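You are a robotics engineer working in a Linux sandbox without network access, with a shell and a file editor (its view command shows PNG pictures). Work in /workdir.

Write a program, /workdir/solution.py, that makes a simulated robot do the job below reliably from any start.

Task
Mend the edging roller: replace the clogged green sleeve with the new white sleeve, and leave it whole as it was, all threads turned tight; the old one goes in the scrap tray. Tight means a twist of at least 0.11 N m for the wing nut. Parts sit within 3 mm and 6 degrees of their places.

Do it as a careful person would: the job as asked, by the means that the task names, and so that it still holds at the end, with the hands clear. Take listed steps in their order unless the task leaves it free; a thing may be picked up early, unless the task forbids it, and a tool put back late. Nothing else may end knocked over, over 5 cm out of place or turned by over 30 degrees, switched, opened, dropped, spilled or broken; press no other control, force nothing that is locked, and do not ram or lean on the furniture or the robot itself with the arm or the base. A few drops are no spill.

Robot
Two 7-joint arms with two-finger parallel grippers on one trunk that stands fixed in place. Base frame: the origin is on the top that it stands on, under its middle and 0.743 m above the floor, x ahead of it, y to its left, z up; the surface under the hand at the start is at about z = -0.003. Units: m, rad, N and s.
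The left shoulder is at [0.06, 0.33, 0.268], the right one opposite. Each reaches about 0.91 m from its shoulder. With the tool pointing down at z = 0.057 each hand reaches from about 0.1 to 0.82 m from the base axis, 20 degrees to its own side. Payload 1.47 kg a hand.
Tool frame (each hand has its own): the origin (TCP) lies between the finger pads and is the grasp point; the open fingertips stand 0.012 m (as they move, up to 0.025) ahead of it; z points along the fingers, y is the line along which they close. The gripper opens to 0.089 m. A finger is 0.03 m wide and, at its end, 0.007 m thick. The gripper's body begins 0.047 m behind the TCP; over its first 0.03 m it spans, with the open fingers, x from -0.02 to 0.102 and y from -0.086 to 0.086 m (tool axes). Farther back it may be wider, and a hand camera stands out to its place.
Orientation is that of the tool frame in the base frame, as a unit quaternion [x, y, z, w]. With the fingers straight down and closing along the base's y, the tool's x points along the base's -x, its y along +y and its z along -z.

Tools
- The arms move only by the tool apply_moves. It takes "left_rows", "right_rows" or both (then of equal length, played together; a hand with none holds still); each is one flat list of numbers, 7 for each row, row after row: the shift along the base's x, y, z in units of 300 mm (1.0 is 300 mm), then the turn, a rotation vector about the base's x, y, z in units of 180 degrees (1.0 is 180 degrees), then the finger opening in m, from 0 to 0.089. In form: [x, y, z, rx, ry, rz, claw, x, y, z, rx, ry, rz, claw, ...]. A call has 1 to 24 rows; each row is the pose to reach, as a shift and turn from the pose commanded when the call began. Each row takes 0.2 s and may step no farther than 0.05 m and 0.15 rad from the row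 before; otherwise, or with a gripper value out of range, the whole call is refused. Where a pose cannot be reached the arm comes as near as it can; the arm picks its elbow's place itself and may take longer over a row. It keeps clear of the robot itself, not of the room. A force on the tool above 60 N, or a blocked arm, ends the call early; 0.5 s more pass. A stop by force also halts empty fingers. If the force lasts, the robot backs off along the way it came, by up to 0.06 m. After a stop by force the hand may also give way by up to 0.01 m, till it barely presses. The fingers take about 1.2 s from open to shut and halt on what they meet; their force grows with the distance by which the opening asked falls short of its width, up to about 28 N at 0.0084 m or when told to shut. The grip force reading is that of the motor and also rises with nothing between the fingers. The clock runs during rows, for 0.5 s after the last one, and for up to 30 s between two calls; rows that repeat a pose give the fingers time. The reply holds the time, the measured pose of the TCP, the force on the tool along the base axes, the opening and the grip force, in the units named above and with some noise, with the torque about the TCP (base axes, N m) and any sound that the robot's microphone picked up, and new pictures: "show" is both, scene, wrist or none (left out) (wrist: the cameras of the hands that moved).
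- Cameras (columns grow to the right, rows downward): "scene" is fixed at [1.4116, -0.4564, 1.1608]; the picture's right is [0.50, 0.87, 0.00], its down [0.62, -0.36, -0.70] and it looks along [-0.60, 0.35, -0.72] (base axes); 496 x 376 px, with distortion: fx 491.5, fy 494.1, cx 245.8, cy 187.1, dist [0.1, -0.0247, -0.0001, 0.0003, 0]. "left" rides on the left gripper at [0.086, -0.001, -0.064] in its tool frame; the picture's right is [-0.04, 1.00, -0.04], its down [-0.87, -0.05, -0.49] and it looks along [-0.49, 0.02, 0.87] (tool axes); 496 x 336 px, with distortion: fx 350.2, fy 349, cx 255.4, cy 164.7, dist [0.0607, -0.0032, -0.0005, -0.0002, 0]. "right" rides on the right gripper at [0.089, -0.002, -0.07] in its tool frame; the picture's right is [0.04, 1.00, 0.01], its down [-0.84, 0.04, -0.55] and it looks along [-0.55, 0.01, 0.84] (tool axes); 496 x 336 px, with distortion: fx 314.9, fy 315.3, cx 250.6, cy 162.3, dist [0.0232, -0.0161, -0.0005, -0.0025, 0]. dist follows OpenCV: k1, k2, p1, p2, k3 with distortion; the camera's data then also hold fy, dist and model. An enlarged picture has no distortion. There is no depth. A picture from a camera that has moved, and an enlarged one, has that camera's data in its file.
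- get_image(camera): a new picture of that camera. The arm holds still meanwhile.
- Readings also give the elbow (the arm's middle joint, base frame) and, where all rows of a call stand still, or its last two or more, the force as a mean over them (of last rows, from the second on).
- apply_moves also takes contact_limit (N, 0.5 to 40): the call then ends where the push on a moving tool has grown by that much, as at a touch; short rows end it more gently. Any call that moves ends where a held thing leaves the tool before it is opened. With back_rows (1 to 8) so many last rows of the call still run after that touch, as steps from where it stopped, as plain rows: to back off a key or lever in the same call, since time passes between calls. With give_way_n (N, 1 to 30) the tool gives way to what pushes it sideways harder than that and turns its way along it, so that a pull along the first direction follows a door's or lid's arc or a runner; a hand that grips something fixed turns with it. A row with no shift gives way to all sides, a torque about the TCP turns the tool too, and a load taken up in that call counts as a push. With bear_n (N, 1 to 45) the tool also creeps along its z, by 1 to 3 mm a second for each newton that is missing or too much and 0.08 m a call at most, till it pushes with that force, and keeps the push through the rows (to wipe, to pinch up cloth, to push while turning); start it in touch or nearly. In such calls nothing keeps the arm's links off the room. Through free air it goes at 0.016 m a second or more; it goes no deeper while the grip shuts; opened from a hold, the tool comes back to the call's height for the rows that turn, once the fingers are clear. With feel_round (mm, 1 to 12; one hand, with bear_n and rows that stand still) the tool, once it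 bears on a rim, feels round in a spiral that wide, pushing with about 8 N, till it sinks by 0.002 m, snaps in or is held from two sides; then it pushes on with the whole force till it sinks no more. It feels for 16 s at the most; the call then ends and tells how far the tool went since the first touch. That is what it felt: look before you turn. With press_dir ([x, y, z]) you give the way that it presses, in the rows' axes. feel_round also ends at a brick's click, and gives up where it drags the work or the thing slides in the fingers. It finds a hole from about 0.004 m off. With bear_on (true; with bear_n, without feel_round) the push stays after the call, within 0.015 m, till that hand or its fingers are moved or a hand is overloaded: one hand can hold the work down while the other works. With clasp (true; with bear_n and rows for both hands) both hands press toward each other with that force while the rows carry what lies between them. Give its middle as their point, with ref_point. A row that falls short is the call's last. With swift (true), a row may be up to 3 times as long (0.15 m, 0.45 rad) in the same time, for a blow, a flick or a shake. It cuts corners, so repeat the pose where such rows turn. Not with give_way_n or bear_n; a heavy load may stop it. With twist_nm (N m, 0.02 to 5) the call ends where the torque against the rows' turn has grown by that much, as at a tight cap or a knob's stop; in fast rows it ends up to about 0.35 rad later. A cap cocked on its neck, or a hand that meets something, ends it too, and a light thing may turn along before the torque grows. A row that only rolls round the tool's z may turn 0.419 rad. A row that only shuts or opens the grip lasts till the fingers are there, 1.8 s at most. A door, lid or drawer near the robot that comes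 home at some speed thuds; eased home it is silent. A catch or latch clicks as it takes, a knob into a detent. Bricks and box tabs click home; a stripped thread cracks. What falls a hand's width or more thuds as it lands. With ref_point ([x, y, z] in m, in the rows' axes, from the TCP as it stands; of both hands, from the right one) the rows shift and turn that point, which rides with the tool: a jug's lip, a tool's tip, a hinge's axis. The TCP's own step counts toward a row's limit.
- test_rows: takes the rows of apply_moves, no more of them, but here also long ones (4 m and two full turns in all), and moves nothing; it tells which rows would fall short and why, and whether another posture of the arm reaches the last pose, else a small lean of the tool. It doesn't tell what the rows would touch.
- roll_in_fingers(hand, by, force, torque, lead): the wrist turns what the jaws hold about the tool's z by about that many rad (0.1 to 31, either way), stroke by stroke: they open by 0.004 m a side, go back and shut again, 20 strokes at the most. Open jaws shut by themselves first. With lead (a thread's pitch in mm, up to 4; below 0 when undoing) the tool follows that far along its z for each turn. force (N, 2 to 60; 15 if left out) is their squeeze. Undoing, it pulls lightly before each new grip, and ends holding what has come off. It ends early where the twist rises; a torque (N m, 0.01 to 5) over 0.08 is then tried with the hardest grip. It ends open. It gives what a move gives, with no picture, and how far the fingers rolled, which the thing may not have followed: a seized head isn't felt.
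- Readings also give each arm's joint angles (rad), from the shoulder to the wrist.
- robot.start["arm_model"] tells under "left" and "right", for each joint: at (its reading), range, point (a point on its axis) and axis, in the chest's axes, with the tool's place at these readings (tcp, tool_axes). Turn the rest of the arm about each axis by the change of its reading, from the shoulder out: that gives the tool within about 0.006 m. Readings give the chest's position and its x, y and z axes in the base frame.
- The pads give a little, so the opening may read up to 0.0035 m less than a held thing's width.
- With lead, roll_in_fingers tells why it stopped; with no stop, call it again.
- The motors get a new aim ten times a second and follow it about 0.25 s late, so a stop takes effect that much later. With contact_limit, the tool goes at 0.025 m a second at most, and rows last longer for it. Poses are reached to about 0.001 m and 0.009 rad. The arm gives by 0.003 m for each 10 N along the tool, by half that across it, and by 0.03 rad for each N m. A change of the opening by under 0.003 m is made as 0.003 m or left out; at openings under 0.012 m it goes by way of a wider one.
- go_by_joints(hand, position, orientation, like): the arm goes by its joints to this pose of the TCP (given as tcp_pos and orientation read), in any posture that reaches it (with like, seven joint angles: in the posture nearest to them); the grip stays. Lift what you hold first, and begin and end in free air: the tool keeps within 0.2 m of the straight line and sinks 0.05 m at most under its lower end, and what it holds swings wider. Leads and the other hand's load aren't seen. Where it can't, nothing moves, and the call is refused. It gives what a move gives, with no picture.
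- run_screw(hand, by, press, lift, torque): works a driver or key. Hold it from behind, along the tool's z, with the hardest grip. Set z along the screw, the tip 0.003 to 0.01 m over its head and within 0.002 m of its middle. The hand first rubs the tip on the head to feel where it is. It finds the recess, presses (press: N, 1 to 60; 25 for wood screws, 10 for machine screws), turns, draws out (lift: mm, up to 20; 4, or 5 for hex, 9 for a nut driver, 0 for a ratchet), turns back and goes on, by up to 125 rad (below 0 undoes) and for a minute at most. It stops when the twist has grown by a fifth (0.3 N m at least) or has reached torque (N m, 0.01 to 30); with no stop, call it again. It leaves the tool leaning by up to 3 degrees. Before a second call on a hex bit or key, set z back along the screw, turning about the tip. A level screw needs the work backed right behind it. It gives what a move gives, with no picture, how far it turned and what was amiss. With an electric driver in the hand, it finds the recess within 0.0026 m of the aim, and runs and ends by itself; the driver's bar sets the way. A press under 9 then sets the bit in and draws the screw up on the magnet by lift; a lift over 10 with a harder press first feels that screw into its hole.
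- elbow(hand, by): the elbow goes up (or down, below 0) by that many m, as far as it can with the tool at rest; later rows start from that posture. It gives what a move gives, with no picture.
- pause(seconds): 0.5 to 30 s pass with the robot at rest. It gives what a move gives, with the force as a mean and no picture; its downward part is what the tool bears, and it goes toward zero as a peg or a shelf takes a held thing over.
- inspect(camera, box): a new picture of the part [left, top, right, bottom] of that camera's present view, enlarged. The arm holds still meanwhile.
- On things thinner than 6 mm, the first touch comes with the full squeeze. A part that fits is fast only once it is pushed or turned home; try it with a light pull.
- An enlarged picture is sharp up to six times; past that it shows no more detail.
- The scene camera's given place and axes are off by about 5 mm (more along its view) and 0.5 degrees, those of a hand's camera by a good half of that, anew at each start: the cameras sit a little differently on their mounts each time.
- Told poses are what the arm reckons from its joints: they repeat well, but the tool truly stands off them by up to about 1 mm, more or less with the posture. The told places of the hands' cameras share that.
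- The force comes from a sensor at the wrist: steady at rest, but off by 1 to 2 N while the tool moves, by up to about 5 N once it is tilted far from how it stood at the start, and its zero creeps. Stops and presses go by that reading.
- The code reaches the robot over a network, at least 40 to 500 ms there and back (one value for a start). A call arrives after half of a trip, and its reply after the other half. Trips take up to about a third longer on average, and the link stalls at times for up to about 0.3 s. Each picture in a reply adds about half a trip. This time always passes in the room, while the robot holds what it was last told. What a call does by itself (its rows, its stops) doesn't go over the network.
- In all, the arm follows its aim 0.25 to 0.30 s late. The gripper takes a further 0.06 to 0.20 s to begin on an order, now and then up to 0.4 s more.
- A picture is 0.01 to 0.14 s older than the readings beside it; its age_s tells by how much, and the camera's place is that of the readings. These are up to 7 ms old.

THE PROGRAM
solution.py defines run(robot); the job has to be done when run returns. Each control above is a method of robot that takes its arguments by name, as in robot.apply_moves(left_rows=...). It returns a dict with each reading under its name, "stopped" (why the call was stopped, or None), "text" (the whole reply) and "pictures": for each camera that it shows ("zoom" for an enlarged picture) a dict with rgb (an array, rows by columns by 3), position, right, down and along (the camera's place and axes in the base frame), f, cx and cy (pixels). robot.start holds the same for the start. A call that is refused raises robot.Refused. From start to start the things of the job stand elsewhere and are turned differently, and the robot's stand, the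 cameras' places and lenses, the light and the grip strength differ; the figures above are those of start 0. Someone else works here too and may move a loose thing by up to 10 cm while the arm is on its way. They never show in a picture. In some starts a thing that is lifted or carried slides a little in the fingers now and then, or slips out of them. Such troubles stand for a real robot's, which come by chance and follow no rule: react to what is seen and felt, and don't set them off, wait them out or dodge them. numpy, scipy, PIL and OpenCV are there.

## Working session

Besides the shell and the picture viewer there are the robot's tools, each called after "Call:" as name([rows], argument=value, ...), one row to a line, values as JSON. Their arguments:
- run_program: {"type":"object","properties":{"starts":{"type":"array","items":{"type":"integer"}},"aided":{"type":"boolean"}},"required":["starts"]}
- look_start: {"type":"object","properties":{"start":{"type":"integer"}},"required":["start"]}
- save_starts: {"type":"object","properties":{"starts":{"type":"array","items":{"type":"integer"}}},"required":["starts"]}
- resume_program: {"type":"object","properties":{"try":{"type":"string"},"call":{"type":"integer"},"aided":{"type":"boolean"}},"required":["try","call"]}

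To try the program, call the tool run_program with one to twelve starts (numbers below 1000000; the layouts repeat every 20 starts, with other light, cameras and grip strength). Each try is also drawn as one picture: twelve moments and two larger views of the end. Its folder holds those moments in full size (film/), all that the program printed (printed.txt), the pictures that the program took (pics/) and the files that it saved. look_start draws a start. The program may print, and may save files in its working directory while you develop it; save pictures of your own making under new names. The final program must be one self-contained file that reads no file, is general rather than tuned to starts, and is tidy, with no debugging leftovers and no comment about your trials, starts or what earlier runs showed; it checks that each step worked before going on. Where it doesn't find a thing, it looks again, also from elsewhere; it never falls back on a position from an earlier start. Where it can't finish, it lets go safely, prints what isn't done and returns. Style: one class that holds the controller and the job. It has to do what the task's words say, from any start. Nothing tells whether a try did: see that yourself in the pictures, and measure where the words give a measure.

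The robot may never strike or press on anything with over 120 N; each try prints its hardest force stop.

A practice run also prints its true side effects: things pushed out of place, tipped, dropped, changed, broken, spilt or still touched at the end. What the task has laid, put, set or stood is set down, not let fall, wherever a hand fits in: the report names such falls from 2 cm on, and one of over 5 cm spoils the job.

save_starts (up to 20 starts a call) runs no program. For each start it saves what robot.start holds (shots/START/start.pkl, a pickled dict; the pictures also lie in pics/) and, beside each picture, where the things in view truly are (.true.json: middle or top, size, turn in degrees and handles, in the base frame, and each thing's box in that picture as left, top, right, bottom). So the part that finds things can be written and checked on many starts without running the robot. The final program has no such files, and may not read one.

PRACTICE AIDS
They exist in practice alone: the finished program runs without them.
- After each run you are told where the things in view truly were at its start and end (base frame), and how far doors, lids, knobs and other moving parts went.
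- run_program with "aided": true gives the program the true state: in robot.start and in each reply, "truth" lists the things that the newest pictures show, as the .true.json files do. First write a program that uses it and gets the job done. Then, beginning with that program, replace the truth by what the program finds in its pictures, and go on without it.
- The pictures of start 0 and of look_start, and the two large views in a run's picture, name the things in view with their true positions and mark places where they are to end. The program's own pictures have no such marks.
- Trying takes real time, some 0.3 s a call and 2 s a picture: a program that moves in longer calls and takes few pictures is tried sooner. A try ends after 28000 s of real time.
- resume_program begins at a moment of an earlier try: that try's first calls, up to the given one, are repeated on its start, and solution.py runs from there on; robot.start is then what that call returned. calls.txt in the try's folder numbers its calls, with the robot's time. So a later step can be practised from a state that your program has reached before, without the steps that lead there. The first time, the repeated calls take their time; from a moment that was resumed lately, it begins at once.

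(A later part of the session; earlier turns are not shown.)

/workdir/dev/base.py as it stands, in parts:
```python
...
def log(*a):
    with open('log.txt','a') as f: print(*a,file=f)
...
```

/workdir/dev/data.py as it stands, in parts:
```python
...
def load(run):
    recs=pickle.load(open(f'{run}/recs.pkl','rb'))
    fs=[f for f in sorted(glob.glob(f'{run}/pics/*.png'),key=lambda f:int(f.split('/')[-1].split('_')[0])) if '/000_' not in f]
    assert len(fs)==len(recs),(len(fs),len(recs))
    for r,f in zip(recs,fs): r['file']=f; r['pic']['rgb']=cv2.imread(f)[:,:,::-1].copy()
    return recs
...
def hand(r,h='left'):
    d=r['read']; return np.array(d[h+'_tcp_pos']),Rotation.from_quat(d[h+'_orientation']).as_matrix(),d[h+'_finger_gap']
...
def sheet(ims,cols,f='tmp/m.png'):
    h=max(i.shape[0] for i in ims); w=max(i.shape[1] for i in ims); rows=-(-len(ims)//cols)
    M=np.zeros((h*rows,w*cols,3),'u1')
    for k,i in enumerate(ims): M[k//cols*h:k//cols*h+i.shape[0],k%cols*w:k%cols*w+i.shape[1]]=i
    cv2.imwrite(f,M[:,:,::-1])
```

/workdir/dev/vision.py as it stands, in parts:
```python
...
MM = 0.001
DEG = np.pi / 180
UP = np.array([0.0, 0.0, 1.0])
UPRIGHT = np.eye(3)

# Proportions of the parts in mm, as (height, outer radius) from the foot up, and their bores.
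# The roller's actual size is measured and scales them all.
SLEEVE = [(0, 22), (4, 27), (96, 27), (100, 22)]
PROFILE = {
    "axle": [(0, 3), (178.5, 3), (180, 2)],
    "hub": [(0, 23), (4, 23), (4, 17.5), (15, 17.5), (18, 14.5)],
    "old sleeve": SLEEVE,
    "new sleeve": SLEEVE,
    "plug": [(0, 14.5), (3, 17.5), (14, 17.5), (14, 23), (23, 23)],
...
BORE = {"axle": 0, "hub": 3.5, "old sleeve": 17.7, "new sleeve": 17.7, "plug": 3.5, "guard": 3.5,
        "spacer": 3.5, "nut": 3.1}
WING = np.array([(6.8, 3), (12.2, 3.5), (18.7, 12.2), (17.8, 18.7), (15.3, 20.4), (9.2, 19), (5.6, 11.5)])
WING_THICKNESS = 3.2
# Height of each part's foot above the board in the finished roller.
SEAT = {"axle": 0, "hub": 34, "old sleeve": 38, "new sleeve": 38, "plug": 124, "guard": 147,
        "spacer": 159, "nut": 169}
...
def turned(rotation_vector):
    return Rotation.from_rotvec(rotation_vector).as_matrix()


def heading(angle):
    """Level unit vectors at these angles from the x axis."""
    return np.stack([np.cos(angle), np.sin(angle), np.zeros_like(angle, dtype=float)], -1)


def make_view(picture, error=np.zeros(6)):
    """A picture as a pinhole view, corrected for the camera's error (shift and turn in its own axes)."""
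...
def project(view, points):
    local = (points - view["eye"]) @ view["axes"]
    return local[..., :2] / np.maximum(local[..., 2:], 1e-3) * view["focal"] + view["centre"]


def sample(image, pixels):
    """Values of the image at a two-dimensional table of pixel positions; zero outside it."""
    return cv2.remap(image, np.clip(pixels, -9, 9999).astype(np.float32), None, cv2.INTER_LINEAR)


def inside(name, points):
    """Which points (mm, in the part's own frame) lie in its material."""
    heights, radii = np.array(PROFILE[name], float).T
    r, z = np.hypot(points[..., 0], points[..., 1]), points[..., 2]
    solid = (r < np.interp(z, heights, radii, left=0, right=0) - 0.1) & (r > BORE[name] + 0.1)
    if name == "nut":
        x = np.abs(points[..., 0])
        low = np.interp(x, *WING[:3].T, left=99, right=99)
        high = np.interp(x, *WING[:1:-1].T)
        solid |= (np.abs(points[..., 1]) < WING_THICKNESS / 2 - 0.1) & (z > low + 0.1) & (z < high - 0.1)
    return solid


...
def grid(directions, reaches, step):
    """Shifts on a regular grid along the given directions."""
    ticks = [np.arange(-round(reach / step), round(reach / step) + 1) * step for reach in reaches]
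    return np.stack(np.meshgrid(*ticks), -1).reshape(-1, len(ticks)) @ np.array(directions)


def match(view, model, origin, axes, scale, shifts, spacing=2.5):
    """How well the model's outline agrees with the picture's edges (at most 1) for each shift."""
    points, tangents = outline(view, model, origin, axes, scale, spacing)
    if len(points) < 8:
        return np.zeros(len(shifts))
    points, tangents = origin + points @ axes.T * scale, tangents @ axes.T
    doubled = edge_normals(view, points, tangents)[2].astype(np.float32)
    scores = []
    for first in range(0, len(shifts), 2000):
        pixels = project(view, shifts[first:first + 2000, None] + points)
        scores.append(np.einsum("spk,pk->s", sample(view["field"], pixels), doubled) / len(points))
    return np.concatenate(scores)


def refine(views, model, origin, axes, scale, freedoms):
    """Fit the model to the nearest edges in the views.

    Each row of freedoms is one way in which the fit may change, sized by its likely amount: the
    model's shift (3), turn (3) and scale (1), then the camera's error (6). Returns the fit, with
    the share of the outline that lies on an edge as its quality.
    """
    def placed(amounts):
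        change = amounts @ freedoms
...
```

```bash
cd /workdir && python3 - <<'E'
import json,numpy as np
for n in range(20):
    d={t['name']:t for t in json.load(open(f'shots/{n}/pics/000_scene.true.json'))['things']}
    t=d['roller scrap']; p=np.array(t['top']); print(n,p,t['size'],t['yaw'],'R %.3f L %.3f'%(np.hypot(p[0]-.06,p[1]+.33),np.hypot(p[0]-.06,p[1]-.33)))
E
tail -22 runs/008_start7/log.txt | head -9| cut -c1-260; grep -h "changed by as much" -r runs/00[2-7]*/printed.txt | head -2 | cut -c1-400; grep -h -A2 overtray runs/008_*/log.txt runs/007_start1/log.txt| grep expected
python3 -c "
import pickle;d=pickle.load(open('/workdir/shots/0/start.pkl','rb'));print(d.keys());print(d['arm_model']['right']); print({k:v for k,v in d['pictures']['left'].items() if k!='rgb'})"
```

```text
0 [ 0.781 -0.034  0.007] [0.12, 0.137] -4.0 R 0.779 L 0.808
1 [ 0.856 -0.042  0.005] [0.123, 0.148] -5.0 R 0.846 L 0.879
2 [0.706 0.056 0.01 ] [0.121, 0.149] 5.0 R 0.753 L 0.702
3 [0.749 0.044 0.001] [0.114, 0.141] 3.0 R 0.784 L 0.746
4 [0.767 0.05  0.009] [0.114, 0.135] 1.0 R 0.803 L 0.760
5 [0.743 0.009 0.008] [0.115, 0.156] 2.0 R 0.763 L 0.755
6 [ 0.826 -0.025  0.008] [0.12, 0.134] -2.0 R 0.824 L 0.844
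7 [0.811 0.049 0.   ] [0.107, 0.155] 4.0 R 0.841 L 0.802
8 [0.763 0.031 0.006] [0.115, 0.136] 2.0 R 0.790 L 0.764
9 [ 0.842 -0.062  0.008] [0.106, 0.156] -4.0 R 0.827 L 0.875
10 [0.733 0.052 0.002] [0.108, 0.138] 5.0 R 0.774 L 0.728
11 [ 0.762 -0.055  0.004] [0.106, 0.151] -7.0 R 0.754 L 0.801
12 [0.757 0.046 0.001] [0.119, 0.139] 3.0 R 0.792 L 0.753
13 [0.75  0.082 0.004] [0.107, 0.15] 5.0 R 0.804 L 0.733
14 [ 0.811 -0.059  0.   ] [0.117, 0.142] -4.0 R 0.798 L 0.846
15 [0.761 0.03  0.001] [0.118, 0.138] 0.0 R 0.788 L 0.762
16 [0.789 0.054 0.009] [0.119, 0.146] 3.0 R 0.824 L 0.779
17 [0.751 0.062 0.009] [0.118, 0.151] 3.0 R 0.794 L 0.741
18 [0.758 0.003 0.001] [0.115, 0.137] -1.0 R 0.773 L 0.771
19 [0.747 0.094 0.009] [0.119, 0.148] 6.0 R 0.807 L 0.726
    black end plug [0.278, -0.086, 0.007] 119.0 0
    clogged green sleeve [0.48, 0.029, 0.08] 3.0 0
[-0.183, -0.234, 0.202, 2.049, 0.052, 1.314, 1.658]
104 184.1 prescrap [ 0.4276 -0.0079  0.1648] err [ 0.7 -0.1 -0.2] az 33.9 z [0.5821 0.3946] F [0.1, -0.2, 0.5] T [0.0, 0.09, 0.01] gap 0.0847 0.1 q7 -0.438  
107 190.3 grip [0.4771 0.0255 0.1147] err [ 0.4 -0.3 -0.3] az 33.9 z [0.5821 0.3946] F [-0.2, 0.3, 0.5] T [-0.05, 0.06, -0.03] gap 0.0508 27.0 q7 -0.75  
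108 197.2 lift [0.4765 0.0258 0.2701] err [-0.2  0.  -0.2] az 33.9 z [0.5821 0.3946] F [0.3, 0.2, -0.3] T [-0.03, 0.13, 0.0] gap 0.0508 27.2 q7 -2.285  
    clogged green sleeve [0.48, 0.029, 0.235] 3.0 0
NOTE 111 right hand out of reach, approached as far as the arm can: row 5 (row 5: the arm is stretched; short by 0.01 m and 0.0 rad)
FAILED ['right hand out of reach, approached as far as the arm can: row 5 (row 5: the arm is stretched; short by 0.01 m and 0.0 rad)']
14 19.2 touch [ 0.5278 -0.0116  0.2117] az -4.9 z [ 0.0017 -0.0081] F [-0.2, -0.4, 0.7] T [0.02, 0.0, 0.0] gap 0.0 22.2 q7 0.59 stopped in row 16 (right hand): the force on the tool changed by as much as was asked; the commanded pose now lies on the row's line, as far along as the tool got ["right joints allow a turn about the tool's z of: [2.967, -3.84]", "stopped in row 16 (right hand): the forc
FAILED stopped in row 14 (left hand): the force on the tool changed by as much as was asked; the commanded pose now lies on the row's line, as far along as the tool got
expected 0.09969642857142857 [0.192, 0.84, 0.187, 1.595, -0.171, -0.066, -0.037]
expected 0.09596428571428571 [0.244, 1.002, 0.604, 1.121, 2.224, -0.415, -2.644]
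expected 0.08282142857142857 [0.26, 0.908, 0.204, 1.524, -0.469, -0.051, 0.215]
expected 0.08978571428571429 [0.152, 0.983, 0.347, 1.381, -0.808, 0.061, 0.443]
expected 0.0903392857142857 [0.187, 1.061, 0.611, 1.023, 2.234, -0.45, -2.691]
expected 0.09603571428571428 [0.155, 1.014, 0.251, 1.29, -0.347, 0.082, 0.077]
expected 0.09766071428571427 [0.279, 0.887, 0.188, 1.517, -0.23, -0.033, 0.016]
expected 0.09044642857142857 [0.035, 1.162, 0.44, 1.079, -0.703, 0.216, 0.26]
dict_keys(['stopped', 'text', 'time_s', 'left_tcp_pos', 'left_orientation', 'left_ft_force', 'left_wrist_torque', 'left_finger_gap', 'left_finger_force', 'left_joint angles', 'left_elbow', 'right_tcp_pos', 'right_orientation', 'right_ft_force', 'right_wrist_torque', 'right_finger_gap', 'right_finger_force', 'right_joint angles', 'right_elbow', 'chest position', 'chest axes', 'pictures', 'arm_model'])
{'at': [1.18281, -0.36634, -0.45763, 1.65265, -0.16389, 1.81654, -2.42915], 'range': [[-3.05433, 3.05433], [-2.02458, 2.05949], [-3.05433, 3.05433], [-0.05236, 3.15905], [-3.05433, 3.05433], [-1.65806, 3.10669], [-3.05433, 3.05433]], 'point': [[0.06, -0.33, 0.0], [0.06, -0.33, 0.0], [0.0203, -0.4271, 0.2736], [0.0584, -0.3952, 0.2905], [0.3041, -0.2001, 0.4481], [0.3041, -0.2001, 0.4481], [0.3617, -0.1504, 0.3512]], 'axis': [[0.0, 0.0, 1.0], [-0.9257, 0.3783, 0.0], [-0.1355, -0.3316, 0.9337], [-0.6744, 0.7212, 0.1583], [0.7345, 0.6333, 0.2438], [-0.653, 0.7573, 0.0001], [0.0003, 0.0004, -1.0]], 'slides': [False, False, False, False, False, False, False], 'tcp': [0.3617, -0.1503, 0.2014], 'tool_axes': [[-1.0, 0.0009, -0.0003], [0.0009, 1.0, 0.0004], [0.0003, 0.0004, -1.0]]}
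{'position': array([0.2832, 0.1316, 0.4722]), 'right': array([0.0363, 0.9985, 0.04  ]), 'down': array([ 0.8707, -0.0512,  0.4892]), 'along': array([ 0.4904,  0.0171, -0.8712]), 'f': 350.2, 'cx': 255.4, 'cy': 164.7, 'fy': 349.0, 'dist': array([ 0.0607, -0.0032, -0.0005, -0.0002,  0.    ]), 'model': 'radial', 'age_s': 0.021}
```

```bash
cd /workdir && cat > dev/t3.py <<'E'
import sys,time; sys.path.insert(0,'dev')
from data import *
import vision as V
from vision import *
N={'nut':'wing nut','spacer':'brass spacer','guard':'yellow edge guard','plug':'black end plug','new sleeve':'new white sleeve','hub':'grey inner hub','old sleeve':'clogged green sleeve'}
cal=pickle.load(open('tmp/cal.pkl','rb')); XY=np.eye(3)[:2]
D={}
for n in(0,2,3,4,5,6,7,8):
    recs=load(f'runs/008_start{n}'); s,zb,err,G=cal[n]
    for k,r in enumerate(recs[1:],1):
        if r['cam']!='left' or r['kind']!='inspect': continue
        tcp,R,gap=hand(r); T=r['truth']; v=make_view(r['pic'],err); v['hand']=(tcp,R,gap); v.pop('edges')
        near=[(p,T[N[p]]) for p in N if N[p] in T and np.linalg.norm(np.array(T[N[p]]['centre'][:2])-tcp[:2])<0.006]
        if not near: continue
        p,t=max(near,key=lambda x:x[1]['centre'][2]); o=np.r_[t['centre'][:2],t['foot_top_z'][0]]; ax=turned(UP*t['yaw']*DEG)
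        if p=='nut' and tcp[2]-t['foot_top_z'][1]<0.04: continue
        D.setdefault(p,[]).append([v,o,ax,s])
print({k:len(v) for k,v in D.items()})
def score(p,upd=False):
    tot=0
    for d in D[p]:
        v,o,ax,s=d; sh=grid(XY,(0.002,0.002),0.0001) if upd else grid(XY,(0.0004,0.0004),0.0001)
        sc=match(v,{p:0},o,ax,s,sh,2.0); tot+=sc.max()
        if upd: d[1]=o+sh[sc.argmax()]
    return tot/len(D[p])
def setp(p,x):
    if p=='spacer': V.PROFILE[p]=[(0,x[0]),(x[1],x[0]),(9,x[2])]; V.BORE[p]=x[3]
    if p=='plug': V.PROFILE[p]=[(0,14.5),(3,x[3]),(x[1],x[3]),(x[1],x[0]),(23,x[0])]; V.BORE[p]=x[2]
    if p=='guard': V.PROFILE[p]=[(0,x[0]),(x[1],x[0]),(x[1],x[2]),(12,x[3])]; V.BORE[p]=x[4]
    if p=='hub': V.PROFILE[p]=[(0,x[0]),(4,x[0]),(4,x[1]),(x[2],x[1]),(18,x[3])]; V.BORE[p]=x[4]
    if p=='nut': V.PROFILE[p]=[(0,x[0]),(x[1],x[2])]; V.BORE[p]=x[3]; V.WING_THICKNESS=x[4]; V.WING[:]=x[5:].reshape(-1,2)
    if 'sleeve' in p: V.SLEEVE[:]=[(0,22),(4,x[0]),(96,x[0]),(100,22)]; V.BORE[p]=x[1]
X={'spacer':[9,8,8,3.5],'plug':[23,14,3.5,17.5],'guard':[29,3,12,11,3.5],'hub':[23,17.5,15,14.5,3.5],'new sleeve':[27,17.7],'old sleeve':[27,17.7],'nut':[7.3,11.5,5.6,3.1,3.2]+list(WING.ravel())}
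for p,x in X.items():
    D[p]=D[p][::max(1,len(D[p])//20)]
    x=np.array(x,float); setp(p,x); b0=best=score(p,True)
    for step in(0.4,0.2,0.1):
        for i in range(len(x)):
            for sg in(1,-1):
                for _ in range(4):
                    y=x.copy(); y[i]+=sg*step; setp(p,y); sc=score(p)
                    if sc>best+2e-4: best,x=sc,y
                    else: break
        setp(p,x); best=score(p,True)
    print(p,'%.3f->%.3f'%(b0,best),x,flush=True)
E
time python3 dev/t3.py
```

```text
{'nut': 37, 'spacer': 44, 'guard': 44, 'plug': 44, 'old sleeve': 8, 'hub': 5, 'new sleeve': 20}
spacer 0.460->0.611 [8.8 8.  8.4 3.3]
plug 0.418->0.547 [22.8 15.   2.7 16.6]
guard 0.657->0.672 [29.   3.  11.9 11.   3.4]
hub 0.597->0.600 [23.  17.5 14.8 14.5  3.3]
new sleeve 0.622->0.670 [27.2 17.8]
old sleeve 0.607->0.713 [27.3 17.8]
nut 0.489->0.615 [ 7.3 11.4  6.   3.2  3.2  5.6  3.2 11.5  3.5 18.3 12.4 17.5 18.9 14.9 20.7  9.2 19.   5.6 11.9]
real	0m33.751s
user	0m32.330s
sys	0m1.320s
```

```bash
cd /workdir && python3 - <<'E'
import re
s=open('dev/vision.py').read()
a=s.index('SLEEVE = ['); b=s.index('# Height of each')
s=s[:a]+'''SLEEVE = [(0, 22), (4, 27.2), (96, 27.2), (100, 22)]
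PROFILE = {
    "axle": [(34, 3), (178.5, 3), (180, 2)],
    "hub": [(0, 23), (4, 23), (4, 17.5), (14.8, 17.5), (18, 14.5)],
    "old sleeve": SLEEVE,
    "new sleeve": SLEEVE,
    "plug": [(0, 14.5), (3, 17.5), (14.8, 17.5), (14.8, 22.8), (23, 22.8)],
    "guard": [(0, 29), (3, 29), (3, 11.9), (12, 11)],
    "spacer": [(0, 8.8), (8.4, 8.8), (9, 8.4)],
    "nut": [(0, 7.3), (11.4, 6)],
}
BORE = {"axle": 0, "hub": 3.3, "old sleeve": 17.8, "new sleeve": 17.8, "plug": 2.9, "guard": 3.4,
        "spacer": 3.3, "nut": 3.2}
WING = np.array([(6.4, 3.2), (11.5, 3.5), (18.3, 12.4), (17.5, 18.9), (14.9, 20.6), (9.2, 19), (5.6, 11.9)])
WING_THICKNESS = 3.2
'''+s[b:]
s=s.replace('''def refine(''','''def scan(view, model, centre, reach, axes, scale):
    """The best score of the model within reach of centre on the same level, and where it has it."""
    step = 1.3 * np.linalg.norm(centre + UP * max(model.values()) * MM - view["eye"]) / view["focal"][0]
    shifts = grid(LEVEL, [min(reach, 0.04)] * 2, step)
    best = 0.0, centre
    for tile in centre + grid(LEVEL, [reach] * 2, 0.0801):
        if np.all(np.abs(project(view, tile) - np.array(view["rgb"].shape[1::-1]) / 2) < 300):
            scores = match(view, model, tile, axes, scale, shifts)
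            if scores.max() > best[0]:
                best = scores.max(), tile + shifts[scores.argmax()]
    return best


def refine(''').replace('UPRIGHT = np.eye(3)\n','UPRIGHT = np.eye(3)\nLEVEL = np.eye(3)[:2]\n')
open('dev/vision.py','w').write(s)
E
cat > dev/t4.py <<'E'
import sys,time,json; sys.path.insert(0,'dev')
from data import *
import vision as V
from vision import *
for n in range(20):
    st=pickle.load(open(f'shots/{n}/start.pkl','rb')); T={t['name']:t for t in json.load(open(f'shots/{n}/pics/000_scene.true.json'))['things']}
    s=T['clogged green sleeve']['size'][2]/0.1; out=f'{n} s{s:.2f}'; t0=time.time()
    for cam in('left','right'):
        v=make_view(st['pictures'][cam]); model={k:SEAT[k] for k in('old sleeve','plug','guard','spacer')}
        res=[scan(v,model,np.array([0.45,0,0]),0.32,UPRIGHT,sc)+(sc,) for sc in np.arange(0.88,1.13,0.04)]
        b=max(res,key=lambda r:r[0]); out+=' | %.2f %s s%.2f'%(b[0],np.round((b[1]-T['yellow edge guard']['centre'])[:2]*1000),b[2])
    print(out,'t%.1f'%(time.time()-t0))
E
python3 dev/t4.py
```

```text
Still running in the background as job /tmp/bash_jobs.1000/b11e8dc105aa (pid 2454).
```

```bash
cat /tmp/bash_jobs.1000/b11e8dc105aa/stdout; top -bn1 | head -12
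```

```text
top - 17:13:16 up  1:48,  0 users,  load average: 1.02, 0.94, 0.54
Tasks: 83 total, 2 running, 81 sleep, 0 d-sleep, 0 stopped, 0 zombie
%Cpu(s): 45.0 us,  7.5 sy,  0.0 ni, 45.0 id,  0.0 wa,  0.0 hi,  0.0 si,  2.5 st 
MiB Mem :   3984.7 total,   3645.6 free,    384.3 used,    157.5 buff/cache     
MiB Swap:      0.0 total,      0.0 free,      0.0 used.   3600.4 avail Mem 

  PID USER      PR  NI    VIRT    RES    SHR S  %CPU  %MEM     TIME+ COMMAND
 2458 agent     20   0  596832 119508  54000 R  98.9   2.9  10:24.04 python3.13
    1 root      10 -10   64932  12896   9956 S   0.0   0.3   0:19.62 process_a+
    2 root      20   0       0      0      0 S   0.0   0.0   0:00.00 kthreadd
    3 root      20   0       0      0      0 S   0.0   0.0   0:00.00 pool_work+
    4 root       0 -20       0      0      0 I   0.0   0.0   0:00.00 kworker/R+
```

```bash
cd /workdir && cat /tmp/bash_jobs.1000/b11e8dc105aa/stdout; kill -- -$(cat /tmp/bash_jobs.1000/b11e8dc105aa/pid); python3 - <<'E'
s=open('dev/vision.py').read()
a=s.index('    scores = []\n'); b=s.index('def scan')
s=s[:a]+'''    to_pixels = view["axes"] @ np.array([[view["focal"][0], 0, 0], [0, view["focal"][1], 0], [*view["centre"], 1]])
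    points = ((points - view["eye"]) @ to_pixels).T.astype(np.float32)
    scores = []
    for batch in np.array_split((shifts @ to_pixels).astype(np.float32), len(shifts) // 500 + 1):
        x, y, depth = (np.add.outer(batch[:, k], points[k]) for k in range(3))
        found = cv2.remap(view["field"], x / depth, y / depth, cv2.INTER_LINEAR)
        scores.append(found.reshape(len(batch), -1) @ doubled.ravel() / len(doubled))
    return np.concatenate(scores)


'''+s[b:]
a=s.index('def sample'); b=s.index('def inside'); s=s[:a]+s[b:]
s=s.replace("scores = match(view, model, tile, axes, scale, shifts)","scores = match(view, model, tile, axes, scale, shifts, 3 * len(model) ** 0.5)")
open('dev/vision.py','w').write(s)
E
timeout 300 python3 -u dev/t4.py
```

```text
0 s1.07 | 0.47 [2. 3.] s1.08 | 0.38 [-1.  2.] s1.08 t6.1
1 s0.98 | 0.26 [-1.  4.] s0.96 | 0.45 [ 1. -0.] s1.00 t5.8
2 s0.99 | 0.18 [183. 125.] s0.92 | 0.33 [3. 0.] s1.00 t6.4
3 s0.94 | 0.39 [-1.  3.] s0.92 | 0.41 [-2. -1.] s0.92 t6.6
4 s0.93 | 0.46 [3. 1.] s0.92 | 0.42 [2. 9.] s0.96 t5.6
5 s0.95 | 0.48 [ 3. -4.] s0.96 | 0.33 [ 4. -3.] s0.96 t7.1
6 s1.01 | 0.48 [ 4. -2.] s1.00 | 0.34 [3. 7.] s1.00 t5.8
7 s0.95 | 0.45 [-2.  0.] s0.92 | 0.39 [-3. -1.] s0.92 t7.0
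8 s1.05 | 0.38 [ 2. -2.] s1.04 | 0.36 [-4.  0.] s1.04 t5.4
9 s1.03 | 0.50 [-0. -1.] s1.04 | 0.42 [1. 4.] s1.04 t6.7
10 s1.02 | 0.38 [ 4. -3.] s1.00 | 0.35 [ 1. -4.] s1.00 t5.8
11 s1.02 | 0.42 [-1. -2.] s1.00 | 0.37 [-1.  0.] s1.00 t7.1
12 s0.93 | 0.38 [-0. -1.] s0.92 | 0.40 [ 1. -5.] s0.92 t5.9
13 s1.05 | 0.36 [ 0. -1.] s1.08 | 0.34 [-2. -1.] s1.04 t5.8
14 s0.94 | 0.42 [4. 2.] s0.92 | 0.41 [ 0. -1.] s0.92 t5.8
15 s0.96 | 0.42 [-1. -1.] s0.96 | 0.42 [-1. -5.] s0.96 t6.0
16 s0.92 | 0.41 [ 4. -4.] s0.92 | 0.43 [5. 3.] s0.92 t5.9
17 s1.02 | 0.35 [ 4. -9.] s1.00 | 0.37 [-1. -3.] s1.04 t6.1
18 s0.94 | 0.39 [-3. -1.] s0.92 | 0.37 [1. 2.] s0.92 t7.0
19 s1.04 | 0.35 [ 1. -1.] s1.04 | 0.34 [-2. -0.] s1.04 t5.5
```

```bash
cd /workdir && cat > dev/t5.py <<'E'
import sys,time,json; sys.path.insert(0,'dev')
from data import *
import vision as V
from vision import *
def ortho(view,centre,along,reach=0.2,cell=0.002):
    t=np.arange(-reach,reach+1e-9,cell); P=centre+t[:,None,None]*along+t[None,:,None]*np.cross(UP,along)
    return P,cv2.remap(view['rgb'],project(view,P).astype('f4'),None,cv2.INTER_LINEAR)
ims=[]
for n in range(20):
    st=pickle.load(open(f'shots/{n}/start.pkl','rb')); T={t['name']:t for t in json.load(open(f'shots/{n}/pics/000_scene.true.json'))['things']}
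    t=T['roller scrap']; ims.append(ortho(make_view(st['pictures']['left' if n%2==0 else 'right']),np.array(t['top'])+UP*0.02,heading(np.array(t['yaw']*DEG)))[1])
for n in(0,2,3,4,5,6,7,8):
    for r in load(f'runs/008_start{n}'):
        if r['cam']=='right' and r['kind']=='get_image' and r['read']['right_finger_force']>15:
            t=r['truth']['roller scrap']; ims.append(ortho(make_view(r['pic']),np.array(t['top'])+UP*0.02,heading(np.array(t['yaw']*DEG)))[1])
sheet(ims,9)
E
python3 dev/t5.py
```

```text
(no output)
```

View /workdir/tmp/m.png

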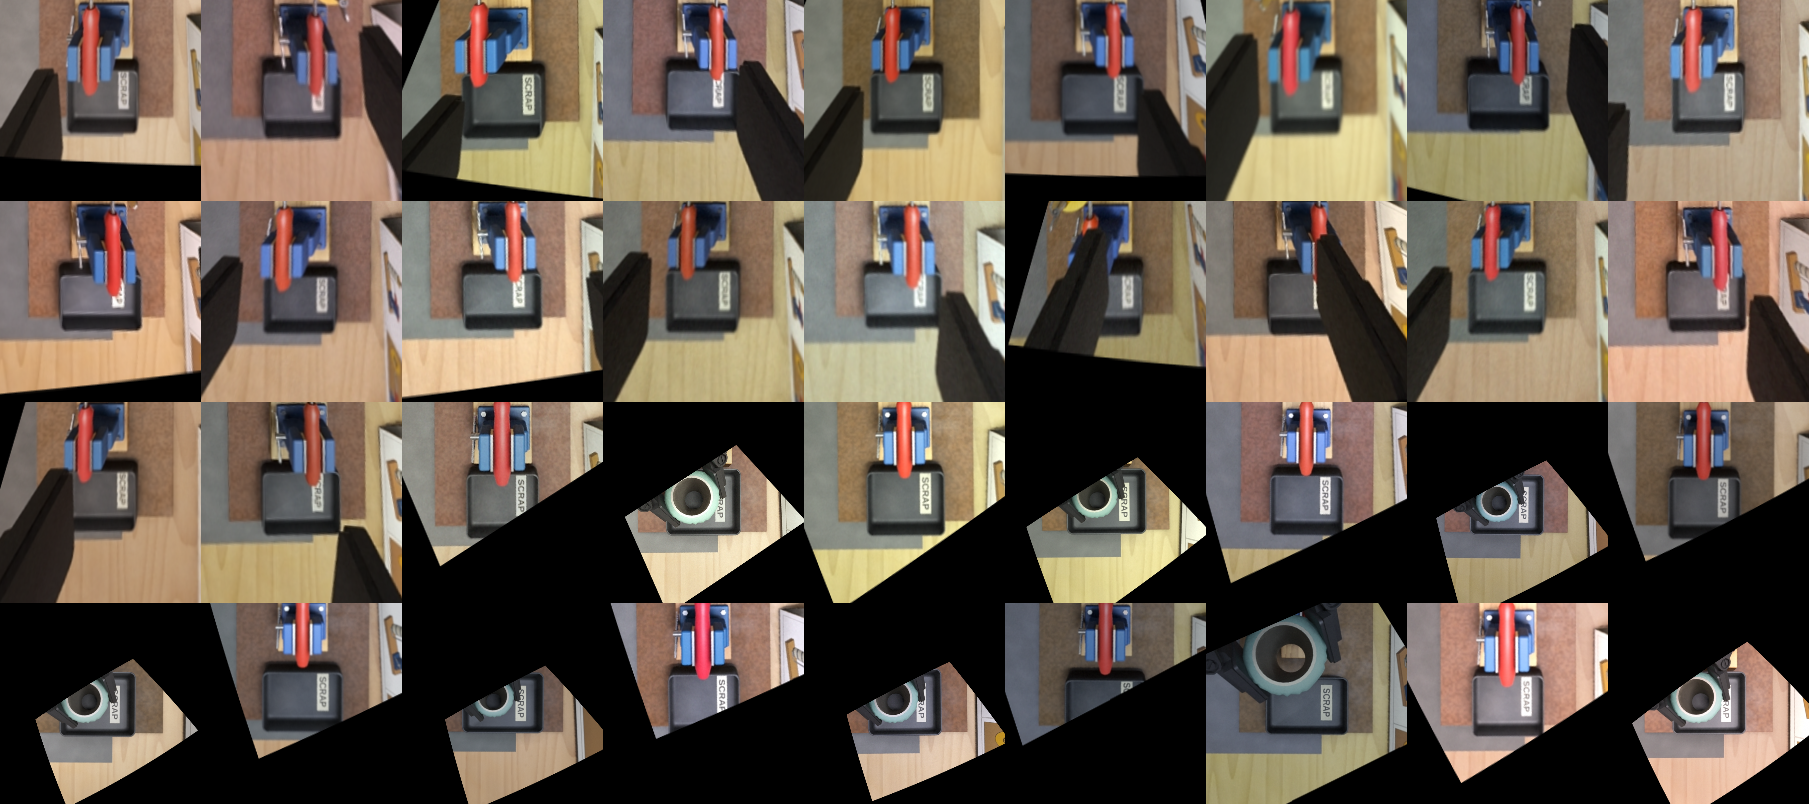

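```bash
cd /workdir && cat >> dev/vision.py <<'E'


def colours(view, points):
    """Logarithmic colours of a two-dimensional table of points."""
    pixels = np.clip(project(view, points), -9, 9999).astype(np.float32)
    return np.log(cv2.remap(view["rgb"], pixels, None, cv2.INTER_LINEAR, borderMode=cv2.BORDER_REPLICATE) + 15.0)


def find_handle(view, axle, scale):
    """How clearly a red bar leads away from the axle, and its bearing."""
    bearings = np.arange(-180, 180, 0.5) * DEG
    line = axle + (heading(bearings)[:, None] * np.linspace(0.11, 0.19, 20)[:, None] + UP * 0.095) * scale

    def redness(aside):
        colour = colours(view, line + heading(bearings + np.pi / 2)[:, None] * aside)
        return colour[..., 0] - colour[..., 1]

    bar = np.mean([redness(aside * MM) for aside in range(-10, 11, 4)], 0)
    scores = (bar - np.maximum(redness(-0.022), redness(0.022))).mean(1)
    return scores.max(), bearings[scores.argmax()]


def find_tray(view, centre, bearing, reach):
    """How clearly (at most 1) a dark rectangle of the tray's size lies near centre, and its middle."""
    cell, best = 2 * MM, (0.0, centre)
    ticks = np.arange(-reach - 0.1, reach + 0.1, cell)
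    for angle in bearing + np.arange(-24, 25, 6) * DEG:
        points = centre + ticks[:, None, None] * heading(angle) + ticks[:, None] * heading(angle + np.pi / 2)
        red = colours(view, points + UP * TRAY_RIM * 0.8)[..., 0]
        scores = 0
        for axis, halves, window in ((0, range(28, 36), (61, 1)), (1, range(34, 43), (1, 49))):
            rise = cv2.blur(np.clip(np.roll(red, -2, axis) - np.roll(red, 2, axis), -0.5, 0.5), window)
            scores += np.max([np.roll(rise, -half, axis) - np.roll(rise, half, axis) for half in halves], 0) / 2
        scores, points = scores[46:-46, 46:-46], points[46:-46, 46:-46].reshape(-1, 3)
        if scores.max() > best[0]:
            best = scores.max(), points[scores.argmax()]
    return best
E
sed -i 's/^# Height of each part/TRAY_RIM = 0.032\n&/' dev/vision.py
cat > dev/t5.py <<'E'
import sys,time,json; sys.path.insert(0,'dev')
from data import *
from vision import *
for n in range(20):
    st=pickle.load(open(f'shots/{n}/start.pkl','rb')); T={t['name']:t for t in json.load(open(f'shots/{n}/pics/000_scene.true.json'))['things']}
    t=T['roller scrap']; s=T['clogged green sleeve']['size'][2]/0.1; c=np.array(t['top'])-UP*0.004; A=np.r_[T['brass spacer']['centre'][:2],c[2]]; o=str(n)
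    for cam in('left','right','scene'):
        v=make_view(st['pictures'][cam]); sc,y=find_handle(v,A,s); q,p=find_tray(v,c,t['yaw']*DEG,0.15); q2,_=find_tray(v,c-[0.25,0,0],t['yaw']*DEG,0.15)
        o+=' | h%.2f %+.1f t%.2f/%.2f %s'%(sc,y/DEG-t['yaw'],q,q2,np.round((p-c)[:2]*1000))
    print(o)
for n in(0,2,3,4,5,6,7,8):
    for r in load(f'runs/008_start{n}'):
        if r['cam']=='right' and r['kind']=='get_image' and r['read']['right_finger_force']>15:
            t=r['truth']['roller scrap'];c=np.array(t['top'])-UP*0.004; q,p=find_tray(make_view(r['pic']),c,t['yaw']*DEG,0.12); print('%.2f'%q,np.round((p-c)[:2]*1000),end='; ')
E
python3 dev/t5.py
```

```text
0 | h0.72 +1.0 t0.71/0.58 [-10.   7.] | h0.85 +0.5 t0.79/0.50 [-6.  0.] | h0.74 +1.5 t0.91/0.46 [12. -1.]
1 | h0.12 +3.0 t0.50/0.50 [-128.   79.] | h0.69 +0.5 t0.74/0.51 [-0. -2.] | h0.24 +2.5 t0.66/0.66 [-57. -83.]
2 | h0.79 -0.5 t0.63/0.63 [-2.  8.] | h0.93 -0.5 t0.69/0.48 [-5. -7.] | h0.80 -4.0 t0.97/0.50 [ 12. -17.]
3 | h0.71 +0.0 t0.79/0.57 [-14.   3.] | h0.74 +0.0 t0.66/0.51 [-14.  -7.] | h0.52 -0.5 t1.00/0.46 [-16.  -7.]
4 | h0.95 +1.5 t0.80/0.72 [-8.  8.] | h0.86 +3.5 t0.77/0.54 [-4.  4.] | h0.96 +0.5 t0.94/0.57 [22. -6.]
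5 | h0.65 +0.5 t0.66/0.65 [-122.   56.] | h0.84 -2.5 t0.68/0.51 [ -3. -14.] | h0.68 +0.0 t0.97/0.48 [12. -6.]
6 | h1.02 +0.0 t0.65/0.63 [-12.   2.] | h0.91 +2.0 t0.52/0.52 [-132.  -41.] | h0.41 -3.5 t0.73/0.61 [ -1. -26.]
7 | h0.71 +0.0 t0.63/0.63 [-13.   9.] | h1.01 +0.0 t0.77/0.49 [-16.  -3.] | h0.90 -0.5 t0.94/0.55 [-4. -6.]
8 | h0.75 -0.5 t0.75/0.57 [-6.  2.] | h0.80 +0.5 t0.78/0.48 [-8. -6.] | h0.88 +3.0 t0.99/0.51 [8. 2.]
9 | h0.72 +1.5 t0.60/0.60 [-121.   71.] | h1.08 +1.0 t0.79/0.51 [-16.  -3.] | h1.02 +1.5 t0.88/0.51 [ 8. -5.]
10 | h0.71 -1.5 t0.82/0.62 [-4. -0.] | h0.63 -2.0 t0.56/0.50 [-13. -13.] | h0.58 -0.5 t0.94/0.50 [-17.  -8.]
11 | h0.82 +0.0 t0.60/0.60 [-110.   76.] | h0.75 +0.0 t0.81/0.50 [-17.  -4.] | h0.26 -1.0 t0.98/0.50 [-17.  -8.]
12 | h0.72 -1.0 t0.85/0.60 [-14.   1.] | h0.67 -2.0 t0.60/0.52 [ -9. -11.] | h0.81 +2.5 t0.94/0.56 [8. 0.]
13 | h0.79 -1.0 t0.76/0.55 [-4. -0.] | h0.84 -0.5 t0.64/0.46 [-17.  -9.] | h0.94 +3.0 t0.96/0.50 [-4.  4.]
14 | h0.11 +3.0 t0.48/0.47 [-127.   18.] | h0.80 +0.0 t0.73/0.52 [-6. -6.] | h0.96 +3.5 t0.83/0.51 [ 2. -2.]
15 | h0.75 -0.5 t0.90/0.66 [-6.  2.] | h0.41 -2.0 t0.56/0.56 [-12. -14.] | h0.80 +1.5 t0.91/0.57 [12. -4.]
16 | h0.99 -1.0 t0.79/0.60 [-10.   1.] | h0.96 -0.5 t0.53/0.52 [-6. -6.] | h1.06 +4.0 t0.91/0.50 [-10.   1.]
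17 | h0.49 -1.0 t0.59/0.54 [-10.  -1.] | h0.75 -1.0 t0.82/0.51 [-14.  -9.] | h0.64 -1.0 t1.00/0.51 [ 13. -13.]
18 | h0.89 -1.0 t0.57/0.57 [-131.   68.] | h0.99 +1.0 t0.84/0.51 [-8.  0.] | h0.96 +4.0 t0.90/0.46 [-4.  4.]
19 | h0.65 +1.0 t0.75/0.62 [-13.   5.] | h0.71 -0.5 t0.79/0.50 [-11.  -7.] | h0.79 +2.5 t0.92/0.52 [ 6. -1.]
0.48 [-127.   -9.]; 0.55 [10. -7.]; 0.93 [-8.  1.]; 0.60 [-0.  4.]; 0.90 [-6. -0.]; 0.60 [6. 2.]; 0.63 [-2. -8.]; 0.59 [ 4. -6.]; 0.85 [-14.  -0.]; 0.57 [-4. -0.]; 0.54 [-8.  0.]; 0.53 [-4. -4.]; 0.48 [-118.   18.]; 0.72 [0. 0.]; 0.84 [-4. -0.]; 0.55 [-4. -2.]; 
```

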